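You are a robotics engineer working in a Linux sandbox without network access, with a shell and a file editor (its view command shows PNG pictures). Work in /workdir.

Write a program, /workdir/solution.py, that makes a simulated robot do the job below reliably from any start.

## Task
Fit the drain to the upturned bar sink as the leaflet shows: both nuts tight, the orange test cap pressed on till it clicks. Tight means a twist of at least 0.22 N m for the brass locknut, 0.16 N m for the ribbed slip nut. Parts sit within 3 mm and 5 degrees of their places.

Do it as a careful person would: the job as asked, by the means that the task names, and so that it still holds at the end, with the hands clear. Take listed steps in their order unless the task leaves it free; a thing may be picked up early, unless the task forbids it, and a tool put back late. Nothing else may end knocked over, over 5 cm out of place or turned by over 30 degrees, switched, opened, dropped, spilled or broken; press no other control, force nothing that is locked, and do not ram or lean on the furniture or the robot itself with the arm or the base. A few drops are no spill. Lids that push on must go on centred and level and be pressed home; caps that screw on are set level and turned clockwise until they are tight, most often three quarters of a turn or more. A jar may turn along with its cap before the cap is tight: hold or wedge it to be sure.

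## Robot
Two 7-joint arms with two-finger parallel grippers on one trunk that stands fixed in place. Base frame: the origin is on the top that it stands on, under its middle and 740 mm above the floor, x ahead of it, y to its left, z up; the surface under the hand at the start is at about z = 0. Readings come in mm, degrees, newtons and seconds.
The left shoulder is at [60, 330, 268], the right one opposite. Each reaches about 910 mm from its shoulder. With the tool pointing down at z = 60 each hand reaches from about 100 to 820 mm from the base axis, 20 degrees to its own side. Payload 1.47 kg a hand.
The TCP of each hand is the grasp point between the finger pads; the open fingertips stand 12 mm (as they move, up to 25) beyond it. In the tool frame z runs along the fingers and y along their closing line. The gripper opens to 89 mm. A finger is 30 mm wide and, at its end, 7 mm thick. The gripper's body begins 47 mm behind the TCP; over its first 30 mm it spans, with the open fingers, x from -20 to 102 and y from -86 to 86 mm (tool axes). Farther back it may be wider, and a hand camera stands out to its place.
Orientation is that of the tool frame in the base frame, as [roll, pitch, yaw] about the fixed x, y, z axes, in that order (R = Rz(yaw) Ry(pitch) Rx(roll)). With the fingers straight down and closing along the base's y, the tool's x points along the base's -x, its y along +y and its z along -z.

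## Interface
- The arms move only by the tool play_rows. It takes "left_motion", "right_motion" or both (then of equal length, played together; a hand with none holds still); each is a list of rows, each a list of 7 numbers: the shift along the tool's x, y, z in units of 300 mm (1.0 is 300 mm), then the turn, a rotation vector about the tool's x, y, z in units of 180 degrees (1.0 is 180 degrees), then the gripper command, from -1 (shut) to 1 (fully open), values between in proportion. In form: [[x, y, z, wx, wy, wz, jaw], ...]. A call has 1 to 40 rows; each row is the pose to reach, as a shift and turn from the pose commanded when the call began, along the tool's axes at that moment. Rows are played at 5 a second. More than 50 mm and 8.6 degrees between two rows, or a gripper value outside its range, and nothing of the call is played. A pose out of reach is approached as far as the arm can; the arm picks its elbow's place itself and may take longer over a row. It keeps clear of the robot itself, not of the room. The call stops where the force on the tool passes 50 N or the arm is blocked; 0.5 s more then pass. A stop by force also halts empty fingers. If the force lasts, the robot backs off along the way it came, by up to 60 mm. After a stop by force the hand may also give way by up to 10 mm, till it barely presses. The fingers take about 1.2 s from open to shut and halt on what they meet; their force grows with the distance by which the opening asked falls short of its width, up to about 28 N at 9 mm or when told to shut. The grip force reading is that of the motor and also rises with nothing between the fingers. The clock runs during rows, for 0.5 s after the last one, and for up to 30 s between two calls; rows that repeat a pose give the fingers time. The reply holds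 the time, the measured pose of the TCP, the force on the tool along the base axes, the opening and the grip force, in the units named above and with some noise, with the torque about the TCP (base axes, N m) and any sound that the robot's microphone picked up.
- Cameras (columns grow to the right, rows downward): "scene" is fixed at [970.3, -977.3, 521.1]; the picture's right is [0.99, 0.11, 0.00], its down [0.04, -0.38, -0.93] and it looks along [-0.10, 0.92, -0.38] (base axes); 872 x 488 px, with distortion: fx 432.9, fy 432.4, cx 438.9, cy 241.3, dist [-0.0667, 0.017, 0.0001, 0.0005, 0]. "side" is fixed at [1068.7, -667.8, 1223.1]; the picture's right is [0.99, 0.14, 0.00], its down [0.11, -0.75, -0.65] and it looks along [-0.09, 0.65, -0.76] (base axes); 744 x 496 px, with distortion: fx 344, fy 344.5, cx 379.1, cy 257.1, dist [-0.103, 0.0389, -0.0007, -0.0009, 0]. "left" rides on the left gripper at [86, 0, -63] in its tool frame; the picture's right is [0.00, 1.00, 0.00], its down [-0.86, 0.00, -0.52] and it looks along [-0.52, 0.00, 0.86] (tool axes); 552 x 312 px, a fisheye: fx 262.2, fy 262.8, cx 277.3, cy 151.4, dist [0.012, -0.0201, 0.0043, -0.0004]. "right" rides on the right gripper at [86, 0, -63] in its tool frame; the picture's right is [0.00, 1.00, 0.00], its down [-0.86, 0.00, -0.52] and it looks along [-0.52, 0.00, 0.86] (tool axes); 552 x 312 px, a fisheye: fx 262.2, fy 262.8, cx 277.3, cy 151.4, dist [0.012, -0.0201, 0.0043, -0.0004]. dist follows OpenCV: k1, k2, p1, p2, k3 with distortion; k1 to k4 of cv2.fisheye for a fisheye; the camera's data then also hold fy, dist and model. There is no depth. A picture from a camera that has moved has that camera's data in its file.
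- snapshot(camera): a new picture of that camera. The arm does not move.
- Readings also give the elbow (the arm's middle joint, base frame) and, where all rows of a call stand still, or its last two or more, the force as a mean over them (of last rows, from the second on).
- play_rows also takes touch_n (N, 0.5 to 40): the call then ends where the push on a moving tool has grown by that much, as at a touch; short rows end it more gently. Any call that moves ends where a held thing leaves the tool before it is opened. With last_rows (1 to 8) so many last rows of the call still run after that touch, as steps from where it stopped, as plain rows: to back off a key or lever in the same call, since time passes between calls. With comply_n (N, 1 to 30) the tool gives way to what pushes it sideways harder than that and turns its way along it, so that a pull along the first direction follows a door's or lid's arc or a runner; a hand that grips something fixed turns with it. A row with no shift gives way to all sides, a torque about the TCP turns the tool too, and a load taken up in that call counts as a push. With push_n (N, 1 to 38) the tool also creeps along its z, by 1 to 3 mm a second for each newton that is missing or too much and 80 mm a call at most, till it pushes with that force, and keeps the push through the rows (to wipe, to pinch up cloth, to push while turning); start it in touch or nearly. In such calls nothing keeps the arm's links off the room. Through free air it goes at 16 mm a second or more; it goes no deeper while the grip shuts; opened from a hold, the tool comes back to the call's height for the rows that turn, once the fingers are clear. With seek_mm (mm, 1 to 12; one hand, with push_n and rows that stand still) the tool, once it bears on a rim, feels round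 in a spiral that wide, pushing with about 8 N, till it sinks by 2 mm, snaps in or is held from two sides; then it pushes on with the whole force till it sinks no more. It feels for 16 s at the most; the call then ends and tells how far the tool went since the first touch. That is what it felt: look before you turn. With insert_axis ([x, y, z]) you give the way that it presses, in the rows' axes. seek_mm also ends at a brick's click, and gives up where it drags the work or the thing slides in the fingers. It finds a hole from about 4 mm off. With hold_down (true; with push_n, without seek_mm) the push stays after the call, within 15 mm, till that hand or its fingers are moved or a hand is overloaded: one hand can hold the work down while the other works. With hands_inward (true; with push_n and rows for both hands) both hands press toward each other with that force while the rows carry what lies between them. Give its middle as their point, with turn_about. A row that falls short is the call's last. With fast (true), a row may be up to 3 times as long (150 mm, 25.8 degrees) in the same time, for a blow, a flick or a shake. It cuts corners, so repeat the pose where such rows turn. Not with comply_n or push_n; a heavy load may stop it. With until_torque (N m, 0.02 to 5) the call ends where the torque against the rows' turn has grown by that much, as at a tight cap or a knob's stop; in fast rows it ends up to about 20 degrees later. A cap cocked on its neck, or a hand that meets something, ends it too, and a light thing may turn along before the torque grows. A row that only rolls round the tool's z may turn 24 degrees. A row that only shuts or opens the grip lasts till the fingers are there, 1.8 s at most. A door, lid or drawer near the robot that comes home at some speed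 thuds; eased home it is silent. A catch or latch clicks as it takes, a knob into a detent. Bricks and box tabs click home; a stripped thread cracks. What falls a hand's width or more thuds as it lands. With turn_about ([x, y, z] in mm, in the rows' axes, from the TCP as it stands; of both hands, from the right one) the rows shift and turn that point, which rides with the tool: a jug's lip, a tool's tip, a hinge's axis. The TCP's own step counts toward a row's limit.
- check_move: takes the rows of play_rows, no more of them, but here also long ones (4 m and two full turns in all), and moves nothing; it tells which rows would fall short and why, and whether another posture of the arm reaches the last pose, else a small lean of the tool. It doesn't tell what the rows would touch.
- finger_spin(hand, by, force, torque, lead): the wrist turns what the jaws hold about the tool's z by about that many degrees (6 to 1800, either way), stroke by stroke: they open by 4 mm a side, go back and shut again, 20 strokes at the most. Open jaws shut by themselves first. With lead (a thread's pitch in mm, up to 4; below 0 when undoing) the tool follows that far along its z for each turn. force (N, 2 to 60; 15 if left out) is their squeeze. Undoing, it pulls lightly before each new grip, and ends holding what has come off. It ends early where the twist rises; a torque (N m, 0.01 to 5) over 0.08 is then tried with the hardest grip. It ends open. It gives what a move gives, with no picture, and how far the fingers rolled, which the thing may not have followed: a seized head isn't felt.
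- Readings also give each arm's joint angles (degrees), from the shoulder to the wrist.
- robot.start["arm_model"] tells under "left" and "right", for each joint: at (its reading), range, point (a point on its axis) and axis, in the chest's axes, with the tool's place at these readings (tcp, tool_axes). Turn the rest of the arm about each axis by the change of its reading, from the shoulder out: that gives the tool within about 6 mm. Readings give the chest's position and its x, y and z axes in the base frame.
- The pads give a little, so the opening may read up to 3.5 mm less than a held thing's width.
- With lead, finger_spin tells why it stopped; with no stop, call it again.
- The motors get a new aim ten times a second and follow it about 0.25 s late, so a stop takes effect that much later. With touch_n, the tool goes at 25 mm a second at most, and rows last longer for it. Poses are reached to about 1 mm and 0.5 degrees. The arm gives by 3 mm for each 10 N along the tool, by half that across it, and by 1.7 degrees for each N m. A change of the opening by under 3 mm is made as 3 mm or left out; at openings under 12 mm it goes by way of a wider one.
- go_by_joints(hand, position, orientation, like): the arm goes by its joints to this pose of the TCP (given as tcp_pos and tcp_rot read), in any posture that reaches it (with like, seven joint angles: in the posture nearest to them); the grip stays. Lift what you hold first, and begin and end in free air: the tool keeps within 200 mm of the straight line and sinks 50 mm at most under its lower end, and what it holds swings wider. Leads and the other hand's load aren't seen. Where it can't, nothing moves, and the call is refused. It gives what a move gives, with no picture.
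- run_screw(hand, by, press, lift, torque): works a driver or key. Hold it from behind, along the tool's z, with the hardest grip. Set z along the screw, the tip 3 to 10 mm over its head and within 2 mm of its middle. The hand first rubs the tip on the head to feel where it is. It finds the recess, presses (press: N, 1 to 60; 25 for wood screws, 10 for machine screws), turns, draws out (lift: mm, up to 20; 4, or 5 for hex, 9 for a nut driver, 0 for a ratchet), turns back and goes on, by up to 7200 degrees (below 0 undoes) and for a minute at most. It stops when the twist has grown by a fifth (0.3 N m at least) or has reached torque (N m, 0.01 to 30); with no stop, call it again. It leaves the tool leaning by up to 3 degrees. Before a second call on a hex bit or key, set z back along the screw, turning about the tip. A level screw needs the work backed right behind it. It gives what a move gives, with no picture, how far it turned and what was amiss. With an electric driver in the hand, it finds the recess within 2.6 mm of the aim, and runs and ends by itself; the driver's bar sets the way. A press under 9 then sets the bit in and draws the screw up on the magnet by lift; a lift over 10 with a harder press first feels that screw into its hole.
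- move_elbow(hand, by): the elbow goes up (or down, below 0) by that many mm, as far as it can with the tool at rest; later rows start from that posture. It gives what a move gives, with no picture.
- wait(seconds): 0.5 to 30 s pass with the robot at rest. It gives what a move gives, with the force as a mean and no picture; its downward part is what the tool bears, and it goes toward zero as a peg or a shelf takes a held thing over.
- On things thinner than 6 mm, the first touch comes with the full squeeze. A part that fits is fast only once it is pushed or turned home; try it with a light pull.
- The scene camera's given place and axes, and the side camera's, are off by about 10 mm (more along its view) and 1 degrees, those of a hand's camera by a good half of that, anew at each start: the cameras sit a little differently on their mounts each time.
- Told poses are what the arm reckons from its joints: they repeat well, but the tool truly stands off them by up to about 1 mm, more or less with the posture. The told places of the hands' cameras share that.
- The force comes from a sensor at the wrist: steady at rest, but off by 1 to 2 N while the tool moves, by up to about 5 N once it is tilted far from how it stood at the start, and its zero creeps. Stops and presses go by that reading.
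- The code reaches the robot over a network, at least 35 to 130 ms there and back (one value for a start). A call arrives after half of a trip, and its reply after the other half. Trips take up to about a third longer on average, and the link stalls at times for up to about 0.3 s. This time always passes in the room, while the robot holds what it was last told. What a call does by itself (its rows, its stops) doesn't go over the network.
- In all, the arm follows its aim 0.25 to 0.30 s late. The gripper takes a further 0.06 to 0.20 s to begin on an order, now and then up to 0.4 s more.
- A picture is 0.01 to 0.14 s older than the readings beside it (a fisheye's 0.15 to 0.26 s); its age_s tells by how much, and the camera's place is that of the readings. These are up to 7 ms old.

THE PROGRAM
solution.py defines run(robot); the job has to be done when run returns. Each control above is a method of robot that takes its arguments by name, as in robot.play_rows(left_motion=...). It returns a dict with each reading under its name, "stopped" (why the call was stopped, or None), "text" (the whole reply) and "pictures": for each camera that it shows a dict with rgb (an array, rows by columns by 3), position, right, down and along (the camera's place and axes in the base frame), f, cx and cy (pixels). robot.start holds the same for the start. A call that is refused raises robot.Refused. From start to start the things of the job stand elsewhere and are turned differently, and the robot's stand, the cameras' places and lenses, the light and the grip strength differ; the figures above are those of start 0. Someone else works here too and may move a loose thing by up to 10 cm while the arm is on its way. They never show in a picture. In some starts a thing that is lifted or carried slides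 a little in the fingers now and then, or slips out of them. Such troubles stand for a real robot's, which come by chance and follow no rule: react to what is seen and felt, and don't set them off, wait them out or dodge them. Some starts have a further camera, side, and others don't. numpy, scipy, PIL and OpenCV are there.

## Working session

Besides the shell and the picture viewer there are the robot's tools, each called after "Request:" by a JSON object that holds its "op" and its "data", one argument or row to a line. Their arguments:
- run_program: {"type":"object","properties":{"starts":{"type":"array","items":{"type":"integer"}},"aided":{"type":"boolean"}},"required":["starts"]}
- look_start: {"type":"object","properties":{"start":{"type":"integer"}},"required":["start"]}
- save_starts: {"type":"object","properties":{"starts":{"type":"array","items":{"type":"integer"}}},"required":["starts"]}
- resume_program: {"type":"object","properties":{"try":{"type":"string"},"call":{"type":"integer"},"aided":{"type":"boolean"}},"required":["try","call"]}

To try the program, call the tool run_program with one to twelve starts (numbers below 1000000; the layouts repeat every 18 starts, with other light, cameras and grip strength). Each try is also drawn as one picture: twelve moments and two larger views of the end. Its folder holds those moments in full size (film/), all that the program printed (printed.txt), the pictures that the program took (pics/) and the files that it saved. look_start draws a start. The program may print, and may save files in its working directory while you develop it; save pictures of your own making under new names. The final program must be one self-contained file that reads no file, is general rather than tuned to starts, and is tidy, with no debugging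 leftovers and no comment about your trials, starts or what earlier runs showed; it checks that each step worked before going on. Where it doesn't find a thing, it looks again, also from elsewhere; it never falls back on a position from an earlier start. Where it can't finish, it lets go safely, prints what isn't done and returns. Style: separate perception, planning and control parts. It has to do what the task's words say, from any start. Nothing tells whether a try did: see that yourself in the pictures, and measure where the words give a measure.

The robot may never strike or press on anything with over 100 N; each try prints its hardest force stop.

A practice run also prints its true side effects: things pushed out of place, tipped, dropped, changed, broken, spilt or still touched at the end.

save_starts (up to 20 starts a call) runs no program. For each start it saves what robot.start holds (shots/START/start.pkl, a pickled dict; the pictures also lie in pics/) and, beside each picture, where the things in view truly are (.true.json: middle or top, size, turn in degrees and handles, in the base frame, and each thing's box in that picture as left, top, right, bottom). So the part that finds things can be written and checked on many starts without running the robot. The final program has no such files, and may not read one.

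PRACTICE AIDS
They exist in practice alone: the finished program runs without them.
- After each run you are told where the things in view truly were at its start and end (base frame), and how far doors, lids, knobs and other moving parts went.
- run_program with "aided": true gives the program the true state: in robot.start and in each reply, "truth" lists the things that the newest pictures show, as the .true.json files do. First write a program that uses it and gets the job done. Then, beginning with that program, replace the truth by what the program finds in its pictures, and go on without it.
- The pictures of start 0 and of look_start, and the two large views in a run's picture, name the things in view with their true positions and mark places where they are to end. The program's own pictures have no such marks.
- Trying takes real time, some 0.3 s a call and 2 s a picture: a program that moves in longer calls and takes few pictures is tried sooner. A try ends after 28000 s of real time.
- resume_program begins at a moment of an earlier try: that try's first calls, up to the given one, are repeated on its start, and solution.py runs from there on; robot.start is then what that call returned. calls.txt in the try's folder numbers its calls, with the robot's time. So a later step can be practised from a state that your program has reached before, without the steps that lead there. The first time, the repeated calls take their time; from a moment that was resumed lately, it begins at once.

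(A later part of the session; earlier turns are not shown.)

```bash
cd /workdir; cat src/d_kin.py
```

```text
# Capsules round the right arm's links at zero joint angles: link, two ends (from the shoulder), radius.
LINK_CAPSULES = [
    (0, (0, 30, 0), (0, 85, 0), 48), (1, (0, 85, 0), (0, 85, 85), 47), (1, (0, 85, 85), (0, 0, 110), 48),
    (1, (0, 0, 110), (0, 0, 200), 46), (2, (0, 0, 200), (52, 0, 293), 46), (2, (52, 0, 293), (52, -75, 293), 45),
    (3, (52, -75, 293), (-15, -75, 360), 43), (3, (-15, -75, 360), (-25, 0, 385), 43),
    (3, (-25, 0, 385), (-25, 0, 476), 42), (4, (-25, 0, 476), (-25, -55, 570), 41),
    (4, (-25, -55, 570), (-25, -55, 635), 41), (5, (-25, 0, 635), (-101, 0, 635), 41),
    (5, (-101, 0, 635), (-101, 0, 732), 41)]
# Capsules round the hand in the tool frame: body, knuckles, camera, its bracket, the box opposite.
HAND_CAPSULES = [
    ((0, 0, -150), (0, 0, -88), 42), ((0, -68, -62), (0, 68, -62), 19), ((88, -12, -66), (88, 12, -66), 20),
    ((40, 0, -100), (85, 0, -75), 15), ((-45, 0, -105), (-45, 0, -85), 22)]
# Capsules round the open fingers and what they may hold; these count only on the way through free air.
FINGER_CAPSULES = [((0, -55, -45), (0, -48, 8), 16), ((0, 55, -45), (0, 48, 8), 16), ((0, 0, 10), (0, 0, 30), 32)]
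JOINT_MARGIN = 9.0
JOINT_SWEEP = vec(1, 1, 0.8, 0.8, 0.4, 0.4, 0.2)


def balls_along(a, b, radius):
    return np.linspace(a, b, int(np.linalg.norm(np.subtract(b, a)) / (0.7 * radius)) + 2)


class Kinematics:
    """One arm's chain of joints and the spheres that enclose it; postures are rows of seven angles."""

    def __init__(self, start, hand):
        model = start["arm_model"][hand]
        origin, chest = np.array(start["chest position"], float), np.array(start["chest axes"], float).T
        self.points = np.array(model["point"], float) @ chest.T + origin
        self.axes = unit(np.array(model["axis"], float)) @ chest.T
        self.limits = np.array(model["range"], float) + vec(JOINT_MARGIN, -JOINT_MARGIN)
        rot, shift = (a[0] for a in self.frames(-np.array([model["at"]], float)))
        self.points = np.einsum("jab,jb->ja", rot, self.points) + shift
        self.axes = np.einsum("jab,jb->ja", rot, self.axes)
        self.tcp = rot[6] @ (chest @ model["tcp"] + origin) + shift[6]
        self.tool = Rotation.from_matrix(rot[6] @ chest @ np.array(model["tool_axes"], float).T).as_matrix()
        self.shoulder = self.points[0]
        mirror = vec(1, 1 if hand == "right" else -1, 1)
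        self.capsules = [(link, self.shoulder + mirror * a, self.shoulder + mirror * b, r) for link, a, b, r in LINK_CAPSULES]
        self.capsules += [(6, self.tcp + self.tool @ a, self.tcp + self.tool @ b, r) for a, b, r in HAND_CAPSULES + FINGER_CAPSULES]
        balls = [(link, centre, r) for link, a, b, r in self.capsules for centre in balls_along(a, b, r)]
        self.ball_link, self.ball_centre, self.ball_radius = (np.array(column) for column in zip(*balls))
        self.finger_ball_count = sum(len(balls_along(*capsule)) for capsule in FINGER_CAPSULES)
        self.column = Block.capsule(at_height(self.shoulder, 0), self.shoulder, 55)

    def frames(self, postures):
        count = len(postures)
        rot, shift = np.empty((count, 7, 3, 3)), np.empty((count, 7, 3))
        r, s = np.tile(np.eye(3), (count, 1, 1)), np.zeros((count, 3))
        for j in range(7):
            k = np.cross(np.eye(3), self.axes[j])
            angle = np.radians(postures[:, j])[:, None, None]
            step = np.eye(3) + np.sin(angle) * k + (1 - np.cos(angle)) * (k @ k)
            s = s + np.einsum("nab,nb->na", r, self.points[j] - step @ self.points[j])
            r = r @ step
            rot[:, j], shift[:, j] = r, s
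        return rot, shift

    def pose(self, posture):
        rot, shift = self.frames(np.atleast_2d(posture))
        return Pose(rot[0, 6] @ self.tcp + shift[0, 6], rot[0, 6] @ self.tool)

    def step_to(self, postures, tool):
        """One least-motion step of each posture towards a tool pose, and the error (mm) before it."""
        rot, shift = self.frames(postures)
        tcp = rot[:, 6] @ self.tcp + shift[:, 6]
        error = np.hstack([(tool.centre - tcp) / 1000, np.radians(turn_between(rot[:, 6] @ self.tool, tool.axes))])
        axes = np.einsum("njab,jb->nja", rot, self.axes)
        levers = (tcp[:, None] - np.einsum("njab,jb->nja", rot, self.points) - shift) / 1000
        jacobian = np.concatenate([np.cross(axes, levers), axes], axis=2)
        gram = np.swapaxes(jacobian, 1, 2) @ jacobian + 1e-5 * np.eye(6)
        step = np.degrees((jacobian @ np.linalg.solve(gram, error[..., None]))[..., 0])
        step /= np.maximum(np.abs(step).max(axis=1, keepdims=True) / 25.0, 1.0)
        return postures + step, np.linalg.norm(error * vec(1000, 1000, 1000, 200, 200, 200), axis=1)

    def in_range(self, postures):
        return np.all((postures > self.limits[:, 0]) & (postures < self.limits[:, 1]), axis=-1)

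    def may_reach(self, tool):
        return np.linalg.norm(tool.centre - 269 * tool.axis - self.shoulder) < 725

    def postures_for(self, tool):
        """A spread of elbow-up postures that all put the tool at this pose."""
        sign = self.axes[0, 2]
        aim = bearing(tool.centre - 269 * tool.axis - self.shoulder)
        wrist = wrap(sign * (aim - bearing(np.cross(tool.axes[:, 1], -UP))))
        seeds = np.array([(first, lean, wrap(sign * aim - first), 110, 0, 70, wrist)
                          for first in range(-165, 166, 15) for lean in (-45, -15, 15, 45)], float)
        for _ in range(14):
            seeds, error = self.step_to(seeds, tool)
        seeds = wrap(seeds)
        seeds = seeds[(error < 0.5) & self.in_range(seeds) & (seeds[:, 3] > 30) & (np.abs(seeds[:, 4]) < 120)]
        return seeds[np.unique(np.round(seeds[:, :3] / 7), axis=0, return_index=True)[1]]

    def follow(self, postures, start, end):
        """The postures (steps by starts by joints) that rows between two poses lead through, and which arrive."""
        trail, good = [], np.ones(len(postures), bool)
        for tool in poses_between(start, end, 25, 10):
            for _ in range(3):
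                postures, error = self.step_to(postures, tool)
            good &= (error < 1.0) & np.all((postures > self.limits[:, 0] - 4) & (postures < self.limits[:, 1] + 4), axis=1)
            trail.append(postures)
        return np.array(trail), good

    def balls(self, postures):
        rot, shift = self.frames(postures)
        return np.einsum("nsab,sb->nsa", rot[:, self.ball_link], self.ball_centre) + shift[:, self.ball_link]

    def blocks(self, posture, margin=15.0):
        """This arm as obstacles for the other one."""
        rot, shift = (a[0] for a in self.frames(np.array([posture], float)))
        return [self.column] + [Block.capsule(rot[j] @ a + shift[j], rot[j] @ b + shift[j], r + margin)
                                for j, a, b, r in self.capsules]

    def gaps(self, postures, blocks, fingers=True):
        """For each posture, its gap to the arm's own base and to each of the blocks."""
        used = slice(None if fingers else -self.finger_ball_count)
        balls, radii, links = self.balls(postures)[:, used], self.ball_radius[used], self.ball_link[used]
        low, high = balls.min(axis=0), balls.max(axis=0)
        gaps = np.full((len(postures), len(blocks) + 1), 100.0)
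        for i, block in enumerate(blocks):
            extent = np.abs(block.axes) @ block.half + block.radius + 100.0
            close = np.all((block.centre + extent > low) & (block.centre - extent < high), axis=1)
            if close.any():
                gaps[:, i] = (block.distance(balls[:, close]) - radii[close]).min(axis=1)
        far, near = links >= 4, links <= 1
        squares = np.sum(balls ** 2, axis=2)
        own = np.sqrt(squares[:, far, None] + squares[:, None, near] - 2 * balls[:, far] @ np.swapaxes(balls[:, near], 1, 2))
        own = np.minimum((own - radii[near]).min(axis=2), self.column.distance(balls[:, far])) - radii[far] - 10.0
        gaps[:, -1] = own.min(axis=1)
        return np.minimum(gaps, 100.0)

    def shoulder_room(self, start, blocks):
        """A test for postures: whether the upper arm can get to them from the start without squeezing past a block."""
        def cell_of(postures):
            return tuple(np.round((postures[..., :2] + (180, 120)) / 3).astype(int).T)

        balls, radii = self.upper_arm
        free = np.min([(block.distance(balls) - radii).min(axis=1) for block in blocks], axis=0).reshape(121, 81) > 13
        nearest = ndimage.distance_transform_edt(~free, return_distances=False, return_indices=True)
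        regions = ndimage.label(free)[0]
        own = regions == regions[tuple(nearest[(slice(None), *cell_of(start))])]
        return lambda postures: own[cell_of(postures)]

    @cached_property
    def upper_arm(self):
        """Centres and radii of the upper arm's spheres, for the first two joints in steps of three degrees."""
        postures = np.array([(first, second, 0, 0, 0, 0, 0) for first in range(-180, 181, 3) for second in range(-120, 121, 3)], float)
        return self.balls(postures)[:, self.ball_link <= 1], self.ball_radius[self.ball_link <= 1]

    def clearance(self, postures, blocks, fingers=True):
        return self.gaps(postures, blocks, fingers).min(axis=1)


def poses_between(start, end, step, degrees):
    """Evenly spaced tool poses after `start` up to `end`, on a straight line."""
    change = np.concatenate([end.centre - start.centre, turn_between(start.axes, end.axes)])
    count = int(max(np.linalg.norm(change[:3]) / step, np.linalg.norm(change[3:]) / degrees)) + 1
    return [start.nudged(change * (i + 1) / count) for i in range(count)]


def joint_line(a, b):
    return a + (b - a) * np.linspace(0, 1, int(np.abs(b - a).max() / 2.5) + 2)[:, None]


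def find_route(kin, start, goal, blocks, margin, tries=1500):
    """Postures from start to goal whose joint-space segments keep the margin, or None (RRT-connect)."""
    ends = np.array([start, goal])
    allowance = np.minimum(kin.clearance(ends, blocks) - 1.0, margin)

    def clear_count(line):
        away = np.abs(line[:, None] - ends).max(axis=2)
        need = np.minimum((allowance + 0.6 * np.maximum(away - 3.0, 0.0)).min(axis=1), margin)
        bad = np.flatnonzero(kin.clearance(line, blocks) < need)
        return bad[0] if len(bad) else len(line)

    def is_clear(a, b):
        line = joint_line(a, b)
        return clear_count(line) == len(line)

    def grow(tree, target):
        nodes = np.array([node for node, _ in tree])
        parent = int(np.argmin(((nodes - target) ** 2) @ vec(4, 4, 2, 2, 0.5, 0.5, 0.1)))
        line = joint_line(nodes[parent], target)
        count = clear_count(line)
        if count < len(line) and count < 4:
            return None
        tree.append((line[-1] if count == len(line) else line[count - 2], parent))
        return count == len(line)

    def trace(tree):
        index, nodes = len(tree) - 1, []
        while index is not None:
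            node, index = tree[index]
            nodes.append(node)
        return nodes

    if is_clear(start, goal):
        return [goal]
    random = np.random.default_rng(1)
    trees = [(start, None)], [(goal, None)]
    for attempt in range(tries):
        first, second = trees[attempt % 2], trees[1 - attempt % 2]
        seed = first[random.integers(len(first))][0] if random.random() < 0.6 else start + (goal - start) * random.random()
        target = np.clip(seed + random.normal(size=7) * vec(30, 18, 35, 20, 20, 20, 20), *kin.limits.T)
        if grow(first, target) is not None and grow(second, first[-1][0]):
            route = trace(trees[0])[::-1] + trace(trees[1])[1:]
            break
    else:
        return None
    for _ in range(120):
        if len(route) < 3:
            break
        i, j = np.sort(random.choice(len(route) - 1, 2, replace=False))
        a, b = (route[k] + (route[k + 1] - route[k]) * random.random() for k in (i, j))
        if is_clear(a, b):
            route = route[:i + 1] + [a, b] + route[j + 1:]
    short, i = [], 0
    while i < len(route) - 1:
        i = next(j for j in range(len(route) - 1, i, -1) if j == i + 1 or is_clear(route[i], route[j]))
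        short.append(route[i])
    return short


def evenly_spaced(route, count):
    lengths = np.concatenate([[0], np.cumsum(np.linalg.norm(np.diff(route, axis=0) * JOINT_SWEEP, axis=1) + 1e-6)])
    return np.column_stack([np.interp(np.linspace(0, lengths[-1], count), lengths, joint) for joint in np.transpose(route)])


def widen(kin, route, blocks, count=33, rounds=120):
    """The route, pushed away from the blocks like an elastic band."""
    route = evenly_spaced(route, count)
    smoothing = np.linalg.inv(np.eye(count - 2) * 5 - 2 * np.eye(count - 2, k=1) - 2 * np.eye(count - 2, k=-1))
    for pace in np.linspace(2.0, 0.2, rounds):
        probes = route[1:-1, None] + np.vstack([np.zeros(7), 0.3 * np.eye(7)])
        gaps = kin.gaps(probes.reshape(-1, 7), blocks).reshape(count - 2, 8, -1)
        urge = np.exp(-np.maximum(gaps[:, :1], 5.0) / 9.0)
        push = np.sum((gaps[:, 1:] - gaps[:, :1]) / 0.3 * urge, axis=2) + 0.02 * np.diff(route, 2, axis=0)
        step = smoothing @ push / JOINT_SWEEP
        route[1:-1] = np.clip(route[1:-1] + pace * step / max(np.abs(step).max(), 0.2), *kin.limits.T)
        route = evenly_spaced(route, count)
    return route
```

```bash
cd /workdir; cat src/e_plan.py
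```

```text
class Setback(Exception):
    """A step did not work out; it may be tried again."""


class NoWay(Setback):
    """No safe way was found to make a move, and it was not made."""


def leaflet_face(leaflet):
    """Frame at the middle of the leaflet's top edge: y along that edge, z down the slope."""
    down = unit(vec(LEAFLET_FRONT - LEAFLET_BACK, 0, -LEAFLET_HEIGHT))
    return Pose(vec(LEAFLET_BACK, 0, LEAFLET_HEIGHT), frame_on(down)).carried_by(leaflet)


@dataclass
class Cell:
    """What has been seen of the workplace."""
    bench: Pose = None    # front left corner of the top; x points out at the front
    leaflet: Pose = None  # middle of its footprint; x points the way it faces
    sink: Pose = None     # middle of the spigot's top
    board: Pose = None    # middle of the footprint of the board with the two pegs
    loose: dict = field(default_factory=dict)
    fitted: dict = field(default_factory=dict)
    unhooked: bool = False
    rail_passed: bool = False

    def stack(self):
        """The spigot and what is on it, as (shape, pose), lowest first."""
        return [(SPIGOT, self.sink)] + [(part.shape, pose) for part, pose in self.fitted.items()]

    def stack_top(self):
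        return max(pose.centre[2] + shape.high for shape, pose in self.stack())

    def centre_on_stack(self, part, height):
        yaw = bearing(self.fitted.get(part, self.sink).axes[:, 0])
        self.fitted[part] = Pose(at_height(self.sink.centre, height), turn(UP, yaw))

    def rests_well(self, part):
        """Whether the part lies level round the spigot, no higher than it does when let go there."""
        pose = self.fitted[part]
        return part.seat - 2.8 < pose.centre[2] < part.rest + 2.8 and pose.tilt < 6 and gap_xy(pose.centre, self.sink.centre) < 3

    def is_seated(self, part):
        return self.rests_well(part) and self.fitted[part].centre[2] < part.seat + 2.8

    def rail(self, rise=0.0):
        """The rod that stands out from the stud behind the bench; with `rise`, also the air above it."""
        return Block(self.bench.place(vec(-700, -330, 458 + rise / 2)), vec(0, 190, rise / 2), self.bench.axes, 10.0)

    def room_blocks(self):
        blocks = [Block.capsule((-30, 0, 80), (-175, 0, 700), 32)]
        if self.bench is not None:
            stud = Block(self.bench.place(vec(-690, 342, 500)), vec(50, 490, 1000), self.bench.axes)
            lamp = Block(self.bench.place(vec(-1085, -328, 400)), vec(90, 120, 400), self.bench.axes)
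            blocks += [self.rail(300.0 * self.rail_passed), stud, lamp]
        return blocks

    def leaflet_blocks(self):
        if self.leaflet is None:
            return [Block(vec(200, 15, 0), vec(100, 285, LEAFLET_HEIGHT + 5))]
        face, length = leaflet_face(self.leaflet), np.hypot(LEAFLET_FRONT - LEAFLET_BACK, LEAFLET_HEIGHT)
        return [Block(face.place(vec(0, 0, length / 2)), vec(3, LEAFLET_HALF, length / 2), face.axes),
                Block(face.centre, vec(0, LEAFLET_HALF, 0), face.axes, 15.0),
                Block(self.leaflet.place(vec(-35, 0, 50)), vec(60, LEAFLET_HALF, 50), self.leaflet.axes)]

    def bowl(self, margin=0.0):
        half = vec(BOWL_HALF - 20, BOWL_HALF - 20, BOWL_TOP - 20)
        return Block(at_height(self.sink.centre, 0), half, self.sink.axes, 20.0 + margin)

    def screens(self):
        """The big things that hide the bench top."""
        return [self.rim(10), self.bowl(), *self.leaflet_blocks()]

    def solid_blocks(self, leaflet=True):
        """What the arms keep off at all times. The hand works close to bench and bowl, so these are drawn small."""
        work = [] if self.sink is None else [Block(vec(0, 0, -20), vec(2000, 2000, 10)), self.bowl(-10)]
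        return self.room_blocks() + work + (self.leaflet_blocks() if leaflet else [])

    def part_blocks(self, but=None):
        pegs = [] if self.board is None else [Block(self.board.place(peg), PEG_HALF, cylinder=True) for peg in PEGS]
        return pegs + [part.shape.bounds(pose) for part, pose in self.loose.items() if part is not but]

    def board_blocks(self):
        return [] if self.board is None else [Block(self.board.centre, BOARD_HALF, self.board.axes)]

    def rim(self, height):
        return Block(at_height(self.sink.centre, 0), vec(RIM_HALF, RIM_HALF, height), self.sink.axes)

    def is_free(self, points, margin):
        """Whether the points lie on the bare bench top, this far from its edges and from all that stands on it."""
        local = self.bench.local(points)[..., :2]
        on_bench = np.all((local < -2 * margin) & (local > 2 * margin - vec(BENCH_DEPTH, BENCH_WIDTH)))
        blocks = [self.rim(BOWL_TOP), *self.board_blocks(), *self.part_blocks(), *self.leaflet_blocks()]
        return on_bench and all(block.distance(points).min() > margin for block in blocks)

    def move_sink(self, pose):
        self.fitted = {part: at.within(self.sink).carried_by(pose) for part, at in self.fitted.items()}
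        self.sink = pose

    def air_blocks(self):
        """What is kept clear of on the way from one place to another."""
        if self.sink is None:
            return [Block(np.zeros(3), vec(2000, 2000, 150))]
        column = Block.capsule(at_height(self.sink.centre, 0), at_height(self.sink.centre, self.stack_top() - 20), 30)
        return [Block(np.zeros(3), vec(2000, 2000, 45)), self.bowl(15), column] + self.part_blocks()


def hand_gap(tool, opening, blocks):
    """Smallest gap between the hand, with the fingers this far open, and the blocks."""
    centres, radii = finger_balls(opening)
    for a, b, radius in HAND_CAPSULES:
        balls = balls_along(a, b, radius)
        centres, radii = np.vstack([centres, balls]), np.append(radii, [radius] * len(balls))
    return min((block.distance(tool.place(centres)) - radii).min() for block in blocks)


@dataclass
class Option:
    """One way to do a step: the first pose is reached through free air, the others by straight moves."""
    cost: float
    poses: list
    scope: float = 0.0  # of a grasp: mm that the hand may stop short; of a wrench: degrees in a stroke


@dataclass
class Plan:
    cost: float
    arm: object
    posture: np.ndarray
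    option: Option


class Planner:
    """Chooses arm, posture and route so that nothing but the fingers comes near anything."""
    SAFE_GAP, GOOD_GAP = 12.0, 40.0

    def __init__(self, cell, arms):
        self.cell, self.arms = cell, arms

    def other(self, arm):
        return next(other for other in self.arms if other is not arm)

    def blocks_for(self, arm, leaflet=True):
        other = self.other(arm)
        return self.cell.solid_blocks(leaflet) + other.kin.blocks(other.posture)

    def gaps_along(self, arm, postures, poses, blocks):
        """For each posture at the first pose: the arm's least gap on straight moves through the rest."""
        gaps = arm.kin.clearance(postures, blocks, fingers=False)
        for start, end in zip(poses, poses[1:]):
            trail, good = arm.kin.follow(postures, start, end)
            along = arm.kin.clearance(trail.reshape(-1, 7), blocks, fingers=False).reshape(len(trail), -1)
            gaps, postures = np.where(good, np.minimum(gaps, along.min(axis=0)), -100.0), trail[-1]
        return gaps

    def rate(self, arm, option, blocks, in_room):
        """The best posture for an option, as a plan, or None."""
        if not all(arm.kin.may_reach(pose) for pose in option.poses):
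            return None
        postures = arm.kin.postures_for(option.poses[0])
        if len(postures):
            postures = postures[(arm.kin.clearance(postures, blocks) > self.SAFE_GAP) & in_room(postures)]
        if not len(postures):
            return None
        gaps = self.gaps_along(arm, postures, option.poses, blocks)
        postures, gaps = postures[gaps > self.SAFE_GAP], gaps[gaps > self.SAFE_GAP]
        if not len(postures):
            return None
        ways = np.linspace(arm.posture, postures, 10)[1:-1]
        way_gaps = arm.kin.clearance(ways.reshape(-1, 7), blocks).reshape(len(ways), -1).min(axis=0)
        other = self.other(arm)
        elbow_gaps = self.gaps_along(arm, postures, option.poses, other.kin.blocks(other.posture)[:10])
        costs = (option.cost + 0.6 * np.maximum(self.GOOD_GAP - gaps, 0) + np.clip(15 - way_gaps, 0, 30)
                 + np.clip(30 - elbow_gaps, 0, 60)
                 + 0.1 * np.maximum(50 - postures[:, 3], 0) + 0.03 * np.abs(postures[:, 4])
                 + np.abs(postures - arm.posture) @ vec(0.03, 0.03, 0.02, 0.0, 0.02, 0.0, 0.01))
        return Plan(costs.min(), arm, postures[np.argmin(costs)], option)

    def plans(self, options, arms, leaflet=True, keep_off=()):
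        """Yields workable plans, the best first. An arm that is in the way is expected to make room."""
        blocks, found = self.cell.solid_blocks(leaflet) + list(keep_off), []
        fixed = self.cell.room_blocks() + self.cell.leaflet_blocks()
        rooms = [arm.kin.shoulder_room(arm.posture, fixed) for arm in arms]
        for option in sorted(options, key=lambda option: option.cost):
            while found and found[-1].cost < option.cost + 3.0:
                yield found.pop()
            rated = [self.rate(arm, option, blocks + [self.other(arm).kin.column], room) for arm, room in zip(arms, rooms)]
            found = sorted(found + [plan for plan in rated if plan], key=lambda plan: -plan.cost)
        yield from reversed(found)

    def least_cost(self, options, arms):
        return next((plan.cost for plan in self.plans(options, arms)), np.inf)

    def route(self, arm, posture):
        blocks = self.blocks_for(arm) + self.cell.air_blocks()
        for margin, tries in ((30, 150), (20, 400), (12, 800), (7, 1500)):
            route = find_route(arm.kin, arm.posture, posture, blocks, margin, tries)
            if route:
                return route
        raise NoWay("no route was found")
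```

```bash
cd /workdir; cat src/f_grasp.py src/g_arm.py
```

```text
PRE_OPEN, PINCH_OPENING = 15.0, 40.0
TAMPS = ((44.0, 117.0), (50.0, 0.0))  # openings, and how low the spigot lets the fingertips go with each
STANDOFFS = (115.0, 50.0)
PALM = 47.0
STROKE_RESERVE = 30.0
DRAG = 40.0
WASHER_LEAN = 17.0  # with more, the fingers meet the spigot before the washer's collar is in it
SLANTS = ((50, 0), (58, 2), (42, 4), (68, 6), (80, 12), (90, 16), (100, 22), (115, 44), (130, 48))
CAMERA_PLACE, CAMERA_AXIS = vec(86, 0, -63), unit(vec(-0.52, 0, 0.86))


def leaning(yaw, lean):
    """Tool orientation with the camera on the side `yaw`, and the fingers tipped towards that side by `lean`."""
    return pointing_down(yaw) @ turn((0, lean, 0))


def view_options(target, distance, yaw, lean, freedom=30):
    """Tool poses from which the hand's camera has the target in the middle, as near to the given view as may be."""
    options = []
    for turned, tipped, nearer in itertools.product(range(-freedom, freedom + 1, 15), (0, -12, 12, 24), (0, 0.12)):
        axes = leaning(yaw + turned, lean + tipped)
        tool = Pose(target - axes @ (CAMERA_PLACE + distance * (1 - nearer) * CAMERA_AXIS), axes)
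        options.append(Option(0.3 * abs(turned) + 0.5 * abs(tipped) + 60 * nearer, [tool]))
    return options


def floor_under(part, pose):
    """Height that the fingertips may go down to beside a part; astride the rings' rails that is their board."""
    level = min(LEVELS, key=lambda height: abs(height - part.shape.lowest(pose)))
    return BOARD_TOP if level == RAIL_TOP and not part.offset else level


def grasp_pose(part, pose, axes, floor):
    """Tool pose that holds the part with this orientation, and how far the fingertips then reach past its band."""
    band = pose.place(vec(0, 0, part.band)) + part.offset * axes[:, 1]
    corner = 15.0 * abs(axes[2, 0]) + (part.width / 2 + 7) * abs(axes[2, 1])
    overlap = min(part.overlap[0], (band[2] - corner - floor - (0.0 if part in RINGS else 1.5)) / -axes[2, 2])
    return Pose(band - axes[:, 2] * (fingertip(part.width) - overlap), axes), overlap


def lying_orientations(pose, slants):
    """Tool orientations that close across a lying tube, at the given angles to its axis, each with what it costs."""
    side = unit(np.cross(UP, pose.axis))
    for (slant, cost), flip in itertools.product(slants, (1, -1)):
        down = turn(side, -slant) @ -pose.axis
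        yield np.column_stack([np.cross(flip * side, down), flip * side, down]), cost


def upright_orientations(cell, part, pose, across):
    """Tool orientations whose closing line is square to the part's axis, each with what it costs.

    `across` is the bearing at which the fingers had best close, if there is one.
    """
    if part.shape.flats:
        yaws = bearing(pose.axes[:, 0]) + 22.5 + np.arange(0, 360, 45)
    else:
        yaws = np.arange(0, 360, 15) + (bearing((cell.board or cell.bench).axes[:, 0]) if across is None else across)
    for yaw, lean in itertools.product(yaws, (0, 12, -12, 24, -24, 36, -36)):
        closing = unit(np.cross(-pose.axis, heading(yaw)))
        axes = np.column_stack([np.cross(closing, -pose.axis), closing, -pose.axis]) @ turn((0, lean, 0))
        askew = 0.0 if across is None else abs(wrap(yaw - 90 - across, 180))
        if axes[2, 2] < -0.72 and askew < 28:
            yield axes, 0.9 * abs(lean) + 0.6 * askew + 40 * abs(closing[2])


def grasp_options(cell, part, across=None, failed=()):
    """Ways to take a loose part; those like the tool poses that have failed cost more."""
    pose, options = cell.loose[part], []
    lowest = floor_under(part, pose)
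    blocks = cell.part_blocks(but=part) + [cell.bowl(-10 if lowest == BOWL_TOP else 0)]
    if gap_xy(pose.centre, cell.sink.centre) > 12:
        blocks += [shape.bounds(at) for shape, at in cell.stack()]
    for axes, cost in lying_orientations(pose, SLANTS) if pose.tilt > 60 else upright_orientations(cell, part, pose, across):
        for floor in sorted({lowest, max(lowest, BOARD_TOP)}):
            tool, overlap = grasp_pose(part, pose, axes, floor)
            poses = [tool.drawn_back(distance) for distance in STANDOFFS] + [tool]
            near = blocks + (cell.board_blocks() if floor < BOARD_TOP else [])
            gap = min(hand_gap(at, part.width + PRE_OPEN, near) for at in (poses[1], tool.drawn_back(25), tool))
            repeats = sum((axes[:, 1] @ other.axes[:, 1]) ** 4 for other in failed if gap_xy(other.centre, tool.centre) < 25)
            if overlap >= part.overlap[1] and gap > 1.5:
                options.append(Option(cost + max(15 - gap, 0) + 15 * (floor > lowest) + 40 * repeats, poses, overlap - part.overlap[1]))
                break
    return options


def drag_options(cell, part):
    """Ways to put a corner of the shut fingers in or on a part by the bowl and draw it out: above, near, down and away."""
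    pose, blocks, options = cell.loose[part], [cell.bowl(), *cell.part_blocks(but=part)], []
    local = cell.sink.local(pose.centre)[:2]
    if not 0 < np.abs(local).max() - BOWL_HALF < 70 or pose.centre[2] > 50:
        return []
    out = cell.sink.axes[:, :2] @ (np.sign(local) * (np.abs(local) == np.abs(local).max()))
    slack = max(part.shape.profile[:, 0].min() - 5, 0) if pose.tilt < 60 else 0.0
    for askew, lean in itertools.product((0, 20, -20, 40, -40), (-20, -28, 40, 48)):
        axes = leaning(bearing(out) + askew + 180 * (lean > 0), lean)
        down = Pose(at_height(pose.centre, -3) - axes @ vec(-15 * np.sign(lean), 0, fingertip(0)), axes)
        near, away = down.raised(2 * pose.centre[2] + 12), Pose(down.centre + (DRAG + slack) * out, axes)
        gap = min(hand_gap(at, 0.0, blocks) for at in (near, down, away))
        if gap > 1.5:
            options.append(Option(0.2 * abs(askew) + max(15 - gap, 0), [near.drawn_back(130), near, down, away]))
    return options


def lay_down_options(cell, part, held, origin):
    """Ways to lay a part on the bare bench near where it was taken, turned to any side."""
    lying, options = part.flattened(held.carried_by(origin)), []
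    rest = lying.centre[2] - part.shape.lowest(lying)
    for offset, angle in itertools.product(disc(380, 45), range(0, 360, 45)):
        pose = Pose(at_height(lying.centre + offset, rest), turn(UP, angle) @ lying.axes)
        if cell.is_free(pose.place(np.outer((-25, 0, 25), UP)), 42):
            tool = Pose(np.zeros(3)).within(held).carried_by(pose)
            options.append(Option(np.linalg.norm(offset) / 4, [tool.raised(110), tool.raised(15), tool]))
    return options


def tool_holding(held, centre, yaw):
    """Tool pose that puts a part, held at `held` in the tool frame, upright at `centre`; the fingers close along yaw - 90."""
    side = unit(vec(0, 1, 0) - held.axis * held.axis[1])
    axes = turn(UP, yaw) @ np.array([np.cross(held.axis, side), -side, held.axis])
    return Pose(centre - axes @ held.centre, axes)


def lowering(cell, part, held, target, yaw):
    """Tool poses that bring a held part down on the stack: high enough to see, just over the top, and at the lowest."""
    top = cell.stack_top()
    over, near, down = (tool_holding(held, at_height(target, z), yaw) for z in (top - part.shape.low + 60, top - part.shape.low + 8, part.release[0]))
    palm = down.centre[2] + (PALM - 5) * -down.axis[2] - 20 * abs(down.axes[2, 0])
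    return [over, near, down.raised(max(top - palm, 0.0) if part is SLIP_NUT else 0.0)]


def vantage(part, held, tool, point):
    """The nearest pose behind the given one from which the hand's camera sees the point past the held part."""
    back = -unit(at_height(tool.axis, 0))
    axes = turn(np.cross(back, UP), max(130 - tool.tilt, 0)) @ tool.axes
    for distance in range(0, 240, 15):
        at = Pose(tool.centre + distance * back, axes)
        hidden = part.shape.bounds(held.carried_by(at)).hides(point, at.place(CAMERA_PLACE))
        if not hidden and unit(at.local(point) - CAMERA_PLACE) @ CAMERA_AXIS > 0.9:
            return Pose(at.centre + min(distance, 25) * back, axes)
    return tool


def place_options(cell, part, held, failed_yaws=()):
    """Ways to put a held part on the stack. Their poses: where to look from, then those of the lowering."""
    top, options = at_height(cell.sink.centre, cell.stack_top()), []
    for yaw in range(0, 360, 30):
        poses = lowering(cell, part, held, top, yaw)
        repeats = sum(abs(wrap(yaw - failed)) < 50 for failed in failed_yaws)
        if hand_gap(poses[-1], part.width, [cell.bowl()]) > 0:
            options.append(Option(20.0 * repeats, [vantage(part, held, poses[0], top), *poses]))
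    return options


def probe_groups(part):
    """Where a part is tried round the aim, nearest first. Its place is less sure along the pads (x) than across them."""
    grid = 1.7 * part.play * np.array([(i + j / 2, 0.866 * j, 0) for i, j in itertools.product(range(-7, 8), repeat=2)])
    far = np.linalg.norm(grid / vec(1.65, 1, 1), axis=1)
    grid, far = grid[np.argsort(far)], np.sort(far)
    return [grid[(far >= low) & (far < high)] for low, high in ((0, 0.1), (0, 1.5), (1.5, 2.5), (2.5, 3.4))]


def wrench_pose(part, nut, yaw):
    """Tool pose whose fingers hold a nut on the spigot."""
    thread = THREADS[part]
    axes = leaning(yaw, thread.lean)
    return Pose(nut - axes[:, 2] * (fingertip(part.width) - thread.overlap), axes)


def wrench_options(part, pose):
    """Ways to reach a nut and to turn it through a stroke. Their poses: far, near, holding, and along the stroke."""
    yaws = bearing(pose.axes[:, 0]) + 22.5 + np.arange(0, 360, 45) if part.shape.flats else np.arange(0, 360, 20)
    options = []
    for (rank, stroke), yaw in itertools.product(enumerate(THREADS[part].strokes), yaws):
        arc = [wrench_pose(part, pose.centre, yaw - angle) for angle in np.arange(0, stroke + STROKE_RESERVE + 1, 30)]
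        options.append(Option(12.0 * rank, [arc[0].drawn_back(100).raised(50), arc[0].drawn_back(55), *arc], stroke))
    return options


def press_options(top):
    """Shut fingertips straight down on a point: high above it, just above it, and pressing."""
    return [Option(0.0, [Pose(top + UP * (fingertip(0) + rise), pointing_down(yaw)) for rise in (70, 6, -15)]) for yaw in range(0, 360, 30)]


def tamp_options(cell, part, askew):
    """Fingertips astride the spigot, over a ring that is hung up: above it, near it, and down in two stages.

    One finger is best over the ring's high side, or `askew` degrees round from there.
    """
    tips = [(TAMPS[0][0], SPIGOT_TOP + 45), (TAMPS[0][0], SPIGOT_TOP + 5)]
    tips += [(opening, max(lowest, part.rest + part.shape.high - 1)) for opening, lowest in TAMPS]
    options = []
    for angle in range(0, 360, 30):
        axes = pointing_down(bearing(cell.fitted[part].axis) + 90 + askew + angle)
        poses = [Pose(at_height(cell.sink.centre, z + fingertip(opening)), axes) for opening, z in tips]
        options.append(Option(0.4 * abs(wrap(angle, 180)), poses))
    return options


def pinch_options(leaflet, shift):
    """Ways to pinch the leaflet's top edge and to slide it along that edge."""
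    face, options = leaflet_face(leaflet), []
    for along, side, swing in itertools.product((-40, -100, -160), (90, -90), (0, 20, -20, 40, -40)):
        axes = face.axes @ turn(UP, side) @ turn((0, swing, 0))
        tool = Pose(face.place(vec(0, along, 18)) - fingertip(0) * axes[:, 2], axes)
        options.append(Option(0.15 * abs(swing), [tool.drawn_back(90), tool, Pose(tool.centre + shift, axes)]))
    return options


def is_hooked(cell, kin, posture):
    """Whether the arm reaches forward over the rod behind the bench, with its elbow behind it and well short of its free end."""
    rod = cell.rail(300.0)
    elbow = (kin.balls(posture[None])[0, kin.ball_link == 2][-1] - rod.centre) @ rod.axes
    return kin.clearance(posture[None], [rod])[0] < 0 and elbow[0] < 0 and elbow[1] > 70 - rod.half[1]


def unhooking(posture):
    """Postures that lead the left arm's elbow round the rod's free end, leaning back while the shoulder swings."""
    return np.array([posture, (min(posture[0], 0), -58, 0, 120, 0, 70, 0.8 * posture[6]), (-72, -70, 0, 103, 0, 64, 0.4 * posture[6]),
                     (-105, -67, 15, 102, 0, 62, 0.2 * posture[6]), (-110, -40, 70, 105, 10, 62, 0), (-125, -22, 120, 105, 15, 60, 0)])


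def leaflet_shift(cell, kin, route):
    """The least slide of the leaflet along its edge that takes it out of the route's way."""
    postures = evenly_spaced(route, 80)
    for distance in range(0, 200, 10):
        shift = -distance * cell.leaflet.axes[:, 1]
        moved = replace(cell, leaflet=Pose(cell.leaflet.centre + shift, cell.leaflet.axes))
        if kin.gaps(postures, moved.leaflet_blocks())[:, :-1].min() > 18:
            return shift
    raise Setback("the leaflet cannot be moved out of the left arm's way")


class Arm:
    """Control of one arm. It keeps the last readings and the pose that was last commanded."""

    def __init__(self, robot, readings, name):
        self.robot, self.readings, self.name = robot, readings, name
        self.kin = Kinematics(readings, name)
        self.aim, self.asked_opening = self.tool, self.opening
        self.mount = self.wood = None
        self.snaps = 0

    def reading(self, key):
        return np.array(self.readings[f"{self.name}_{key}"], float)

    @property
    def tool(self):
        return Pose(self.reading("tcp_pos"), Rotation.from_euler("xyz", self.reading("tcp_rot"), degrees=True).as_matrix())

    @property
    def posture(self):
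        return self.reading("joint angles")

    @property
    def opening(self):
        return float(self.reading("width"))

    @property
    def force(self):
        return self.reading("ft_force")

    def twist_about(self, point):
        """Torque (N m) with which the tool is held back when it turns clockwise about an upright line through the point."""
        return (self.reading("wrist_torque") + np.cross(self.tool.centre - point, self.force) / 1000)[2]

    def call(self, control, **arguments):
        try:
            reply = getattr(self.robot, control)(**arguments)
        except self.robot.Refused as refusal:
            raise NoWay(f"{control} was refused: {refusal}") from refusal
        self.readings.update(reply)
        self.snaps += any(line.startswith("heard") and ("snap" in line or "click" in line) for line in reply["text"].splitlines())
        return reply

    def play(self, poses, **options):
        """Lead the tool through the poses, one a row. Returns why it stopped early, or None."""
        jaw = float(np.clip(self.asked_opening / 44.4 - 1, -1, 1))
        for first in range(0, len(poses), 40):
            steps = [pose.within(self.aim) for pose in poses[first:first + 40]]
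            rows = [[*map(float, step.centre / 300), *map(float, turn_between(np.eye(3), step.axes) / 180), jaw] for step in steps]
            reply = self.call("play_rows", **{f"{self.name}_motion": rows}, **options)
            stopped = reply["stopped"] or ("out of reach" if "out of reach" in reply["text"] else None)
            self.aim = self.tool if stopped else poses[first:first + 40][-1]
            if stopped:
                return stopped
        return None

    def head_for(self, goal, step, **options):
        """Go straight towards the goal; open fingers go on when something that they brushed comes free of them."""
        for _ in range(3):
            stopped = self.play(poses_between(self.aim, goal, step, 8.0), **options)
            if not (stopped and "left the tool" in stopped and self.asked_opening):
                break
        return stopped

    def move(self, goal, step=25.0):
        stopped = self.head_for(goal, step)
        if stopped:
            raise Setback(f"the {self.name} arm was stopped: {stopped}")

    def feel(self, goal, step=1.5, force=3.5):
        """Move slowly towards the goal until something is touched; whether that happened."""
        return self.head_for(goal, step, touch_n=force) is not None

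    def settle(self, goal):
        """Move there, and work off what the arm falls short by."""
        self.move(goal)
        for _ in range(3):
            miss = np.concatenate([goal.centre - self.tool.centre, turn_between(self.tool.axes, goal.axes)])
            if np.linalg.norm(miss[:3]) < 0.35:
                break
            self.move(self.aim.nudged(0.8 * miss))

    def shift(self, offset, step=25.0):
        self.move(Pose(self.aim.centre + offset, self.aim.axes), step)

    def grip(self, opening):
        if opening != self.asked_opening:
            self.asked_opening = opening
            self.play([self.aim])

    def go_by_joints(self, posture):
        goal = self.kin.pose(posture)
        angles = Rotation.from_matrix(goal.axes).as_euler("xyz", degrees=True)
        stopped = self.call("go_by_joints", hand=self.name, position=goal.centre.tolist(), orientation=angles.tolist(),
                            like=posture.tolist())["stopped"]
        self.aim = self.tool if stopped else goal
        if stopped:
            raise Setback(f"the {self.name} arm was stopped: {stopped}")

    def rest(self, seconds=0.5):
        self.call("wait", seconds=seconds)

    def look(self, screens):
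        """A picture from the hand's camera, once the arm is at rest."""
        self.rest()
        view = View(self.robot.snapshot(camera=self.name)["pictures"][self.name], self.tool, self.opening, screens, self.wood)
        return view if self.mount is None else view.remount(self.mount)
```

```bash
cd /workdir; cat src/h_mover.py src/i_scout.py
```

```text
class Mover:
    """Carries out plans: whole-arm journeys, and short straight moves that are checked beforehand."""

    def __init__(self, cell, right, left):
        self.cell, self.right, self.left, self.arms = cell, right, left, [right, left]
        self.planner = Planner(cell, self.arms)

    def look(self, arm):
        other = self.planner.other(arm)
        return arm.look(other.kin.blocks(other.posture, 0.0))

    def start(self, options, arms, leaflet=True, accept=None):
        """Bring one of the arms to the first pose of the best option that works out; returns that plan."""
        plans = (plan for plan in self.planner.plans(options, arms, leaflet) if accept is None or accept(plan.arm, plan.option))
        for plan in itertools.islice(plans, 8):
            if self.make_room(plan) and self.travel(plan.arm, plan.posture) and self.is_clear(plan.arm, plan.option.poses, leaflet):
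                return plan
        raise NoWay("no safe way there was found")

    def is_clear(self, arm, poses, leaflet=True):
        blocks, posture = self.planner.blocks_for(arm, leaflet), arm.posture[None]
        now = arm.kin.clearance(posture, blocks, fingers=False)[0]
        return self.planner.gaps_along(arm, posture, [arm.tool, *poses], blocks)[0] > min(6.0, now - 2.0)

    def move_clear(self, arm, goals):
        """Move straight to the first of the goals that the arm has room for, if there is one."""
        for goal in goals:
            if self.is_clear(arm, [goal]):
                return arm.move(goal)

    def travel(self, arm, posture):
        """Go by joints along a planned route; it is planned anew where the arm strays from it."""
        with suppress(NoWay):
            for _ in range(3):
                if all(self.follow_leg(arm, waypoint) for waypoint in self.planner.route(arm, posture)):
                    return True
        return False

    @staticmethod
    def follow_leg(arm, waypoint):
        start = arm.posture
        count = int(np.abs(waypoint - start)[:6].max() / 40) + 1
        for posture in np.linspace(start, waypoint, count + 1)[1:]:
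            arm.go_by_joints(posture)
            if np.abs(arm.posture - posture).max() > 12:
                return False
        return True

    def make_room(self, plan):
        """Send the other arm away if it is near where this plan leads; whether it is then out of the way."""
        arm, other = plan.arm, self.planner.other(plan.arm)

        def gap():
            return self.planner.gaps_along(arm, plan.posture[None], plan.option.poses, other.kin.blocks(other.posture))[0]

        near = min(np.linalg.norm(pose.centre - other.tool.centre) for pose in plan.option.poses) < 250
        way = arm.kin.clearance(joint_line(arm.posture, plan.posture), other.kin.blocks(other.posture)).min()
        if (near or way < 35 or gap() < 35) and (other is self.right or self.cell.unhooked):
            self.park(other, arm.kin.blocks(plan.posture))
        return gap() > self.planner.SAFE_GAP

    def park(self, arm, keep_off=()):
        """Put an arm away to its own side."""
        side = np.sign(arm.kin.shoulder[1])
        options = [Option(0.2 * abs(angle - 30), [Pose(at_height(arm.kin.shoulder + reach * heading(side * angle), 300), pointing_down(side * angle))])
                   for angle, reach in itertools.product((30, 10, 50, -10, -25), (480, 560))]
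        return any(self.travel(arm, plan.posture) for plan in itertools.islice(self.planner.plans(options, [arm], keep_off=keep_off), 3))

    def withdraw(self, arm):
        """Take the hand out from among the things into free air."""
        blocks = self.cell.air_blocks()
        for _ in range(8):
            if arm.kin.clearance(arm.posture[None], blocks)[0] <= 12:
                self.move_clear(arm, [arm.aim.raised(30), arm.aim.drawn_back(30)])

    def unhook(self):
        """Bring the left elbow round the rod. Its shoulder would sweep the leaflet, so the right hand holds that aside."""
        cell, left = self.cell, self.left
        if is_hooked(cell, left.kin, left.posture):
            route, home = unhooking(left.posture), cell.leaflet
            shift = leaflet_shift(cell, left.kin, route)
            if shift.any():
                self.pinch_leaflet(shift)
                self.slide_leaflet(shift)
            try:
                for posture in widen(left.kin, route, self.planner.blocks_for(left) + cell.air_blocks())[2::2]:
                    left.go_by_joints(posture)
            finally:
                if shift.any():
                    self.slide_leaflet(home.centre - cell.leaflet.centre)
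                    self.right.grip(PINCH_OPENING)
                    self.right.move(self.right.aim.drawn_back(90))
        cell.unhooked = True
        cell.rail_passed = left.kin.clearance(left.posture[None], [cell.rail(300.0)])[0] > 20

    def pinch_leaflet(self, shift):
        right = self.right
        poses = self.start(pinch_options(self.cell.leaflet, shift), [right], leaflet=False).option.poses
        right.grip(PINCH_OPENING)
        if right.feel(poses[1], step=5.0, force=5.0):
            right.move(poses[0])
            raise Setback("the fingers did not get round the leaflet's edge")
        right.grip(0.0)

    def slide_leaflet(self, shift):
        self.right.shift(shift, step=8.0)
        self.cell.leaflet = Pose(self.cell.leaflet.centre + shift, self.cell.leaflet.axes)


class Scout:
    """Takes the hand cameras to where they see things, and keeps the cell up to date."""
    OVERVIEWS = (((400, 0, 0), 90), ((480, -20, 0), 0), ((480, -150, 0), 45), ((480, 100, 0), 30))
    SPIGOT_VIEWS = ((300, 0, 24), (190, -70, 0), (190, 20, 0), (190, 110, 12))
    SEARCH_SPOTS = ((0, 330), (0, -300), (-130, 430), (130, 430), (130, 200), (-130, 220), (130, -200), (-130, -200), (130, 0), (-130, 0))
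    SEEN, HELD, ON_STACK = 1.0, 1.0, 1.15  # least scores of a part that is loose, in the hand, on the spigot
    STACK_SEEN, BOARD_SEEN, SINK_SEEN, LEAFLET_SEEN = 0.3, 0.5, 0.3, 0.25

    def __init__(self, mover):
        self.mover, self.cell = mover, mover.cell
        self.sink_lost = False

    def view_of(self, arms, target, distance, yaw, lean, freedom=30, opening=0.0):
        arm = self.mover.start(view_options(target, distance, yaw, lean, freedom), arms).arm
        arm.grip(opening)
        return self.mover.look(arm)

    def survey(self):
        """Find sink, leaflet, bench and parts with the right hand, which is free from the start."""
        cell, right, views = self.cell, self.mover.right, []
        cell.sink = cell.leaflet = cell.bench = None
        for target, yaw in self.OVERVIEWS:
            views.append(self.view_of([right], vec(*target), 640, yaw, 31, 15))
            if len(views) > 1:
                (sink, sink_score), (leaflet, leaflet_score) = find_sink(views, vec(450, 0, 0)), find_leaflet(views)
                if sink_score > self.SINK_SEEN and leaflet_score > self.LEAFLET_SEEN:
                    break
        else:
            raise Setback("the sink and the leaflet were not both found")
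        cell.sink, cell.leaflet = sink, leaflet
        close = self.calibrate(right, views)
        cell.leaflet = fit(LEAFLET, find_leaflet(views)[0], views + close, LEVEL_SLACK)
        cell.bench = find_bench(views + close, cell.leaflet)[0]
        self.spot_board(views + close[:1])
        self.spot_parts(views[-1])
        self.spot_parts(close[0])

    def calibrate(self, arm, earlier=()):
        """Find how the camera sits on its hand from views of the bare spigot; returns those views."""
        side, views = -np.sign(arm.kin.shoulder[1]), []
        for distance, yaw, lean in self.SPIGOT_VIEWS:
            views.append(self.view_of([arm], self.cell.sink.centre, distance, side * yaw, lean, 60))
        mount, sink = calibrate([*earlier, *views], self.cell.sink)
        if np.median([Outline(SPIGOT, sink, view).agreement() for view in views]) < self.STACK_SEEN:
            raise Setback("the spigot was not found")
        arm.mount, arm.wood, self.cell.sink = mount, views[0].wood, sink
        return views

    def calibrate_left(self):
        self.spot_parts(self.calibrate(self.mover.left)[0])

    def find_sink_again(self, arms):
        cell = self.cell
        views = [self.view_of(arms, at_height(cell.sink.centre, 0), 560, yaw, 24, 180) for yaw in (0, 90)]
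        sink, score = find_sink(views, cell.sink.centre)
        if score < self.SINK_SEEN:
            raise Setback("the sink was not found")
        turned = wrap(bearing(sink.axes[:, 0]) - bearing(cell.sink.axes[:, 0]), 90)
        cell.move_sink(Pose(sink.centre, turn(UP, turned) @ cell.sink.axes))
        self.check_stack(self.view_of(arms, cell.sink.centre, 230, 0, 0, 180))

    def spot_board(self, views):
        """Find the board with the pegs, on the sink's left; the one on its right holds the rings."""
        cell = self.cell
        pose, score = find_board(views, cell.sink.centre + cell.bench.axes @ vec(0, 330, 0))
        on_the_left = (pose.centre - cell.sink.centre) @ cell.bench.axes[:, 1] > 0
        if score > self.BOARD_SEEN and on_the_left and cell.rim(0).distance(pose.centre) > 50:
            cell.board = pose

    def spot_parts(self, view):
        """Note the parts that the view shows among those whose place is not known."""
        wanted = [part for part in PARTS if part not in self.cell.loose and part not in self.cell.fitted]
        self.note_loose([(sighting, part) for part in wanted for sighting in sight_loose(part, view, self.cell)])

    def note_loose(self, found):
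        """Take over the clear ones among pairs of sighting and part; each spot holds one part."""
        for sighting, part in sorted(found, key=lambda pair: -pair[0].score):
            free = all(gap_xy(sighting.pose.centre, pose.centre) > 30 for pose in self.cell.loose.values())
            if sighting.score > self.SEEN and free and part not in self.cell.loose:
                self.cell.loose[part] = sighting.pose

    def search(self, part, last_seen):
        """Look for a part where it was last seen, and then all over the sink and the bench."""
        cell = self.cell
        if last_seen is not None and gap_xy(last_seen, cell.sink.centre) < 80:
            self.note_on_stack(self.side_view(part.rest), part, part.rest)
        spots = [at_height(cell.sink.centre, 0) + cell.bench.axes @ vec(x, y, 0) for x, y in self.SEARCH_SPOTS]
        if last_seen is not None:
            spots = [at_height(last_seen, 0)] + sorted(spots, key=lambda spot: gap_xy(spot, last_seen))
        for spot in spots:
            if part not in cell.loose and part not in cell.fitted:
                with suppress(NoWay):
                    self.search_view(part, self.view_of(self.mover.arms, spot, 400, 0, 24, 180))
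        if part not in cell.loose and part not in cell.fitted:
            raise Setback(f"the {part.name} was not found")

    def search_view(self, part, view):
        self.spot_board([view])
        self.spot_parts(view)
        if part not in self.cell.loose:
            found = sight_loose(part, view, self.cell, any_way=True) + sight_on_sink(part, view, self.cell)
            self.note_loose([(sighting, part) for sighting in found])

    def look_closer(self, arm, part, views):
        """Add a view of a loose part, and correct its pose. Views from before it was moved are dropped."""
        cell, view = self.cell, self.mover.look(arm)
        before = cell.loose.pop(part)
        sighting = sight_again(part, view, before, cell.rim(300).distance(before.centre) < 10)
        if sighting.score < self.SEEN:
            self.spot_parts(view)
            raise Setback(f"the {part.name} is no longer where it was")
        views[:] = [*views, view] if gap_xy(sighting.pose.centre, before.centre) < 5 else [view]
        cell.loose[part] = pose = refine(part, sighting.pose, views)
        if any(block.distance(pose.centre) < 60 for block in cell.board_blocks()):
            cell.board = fit(BOARD, cell.board, views, (1, 1, 0.01, 0.01, 0.01, 0.3), [(part.shape, pose)])

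    def check_stack(self, view, others=()):
        """Correct the sink's place from a view of the stack."""
        sighting = sight_stack(view, self.cell, others)
        self.sink_lost = sighting.score < self.STACK_SEEN
        if self.sink_lost:
            raise Setback("the sink is no longer where it was")
        self.cell.move_sink(sighting.pose)

    def inspect(self, view, part, height):
        """Note how the part sits on the spigot. What does not look right is looked at again from the side."""
        if not self.note_on_stack(view, part, height):
            self.note_on_stack(self.side_view(height), part, height)
        if part not in self.cell.fitted:
            raise Setback(f"the {part.name} is not seen on the spigot")

    def side_view(self, height):
        for arm in self.mover.arms:
            self.mover.withdraw(arm)
        return self.view_of(self.mover.arms, at_height(self.cell.sink.centre, height), 240, 0, -20, 180, opening=75.0)

    def note_on_stack(self, view, part, height):
        """Look for the part on the spigot, where it is expected at that height; whether it is found so."""
        cell = self.cell
        cell.centre_on_stack(part, height)
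        self.check_stack(view)
        sighting = sight_on_stack(part, view, cell, cell.fitted[part])
        cell.fitted[part] = sighting.pose
        if sighting.score < self.ON_STACK:
            del cell.fitted[part]
        elif cell.rests_well(part) and abs(sighting.pose.centre[2] - height) < 2.8:
            cell.centre_on_stack(part, height)
            return True
        return False
```

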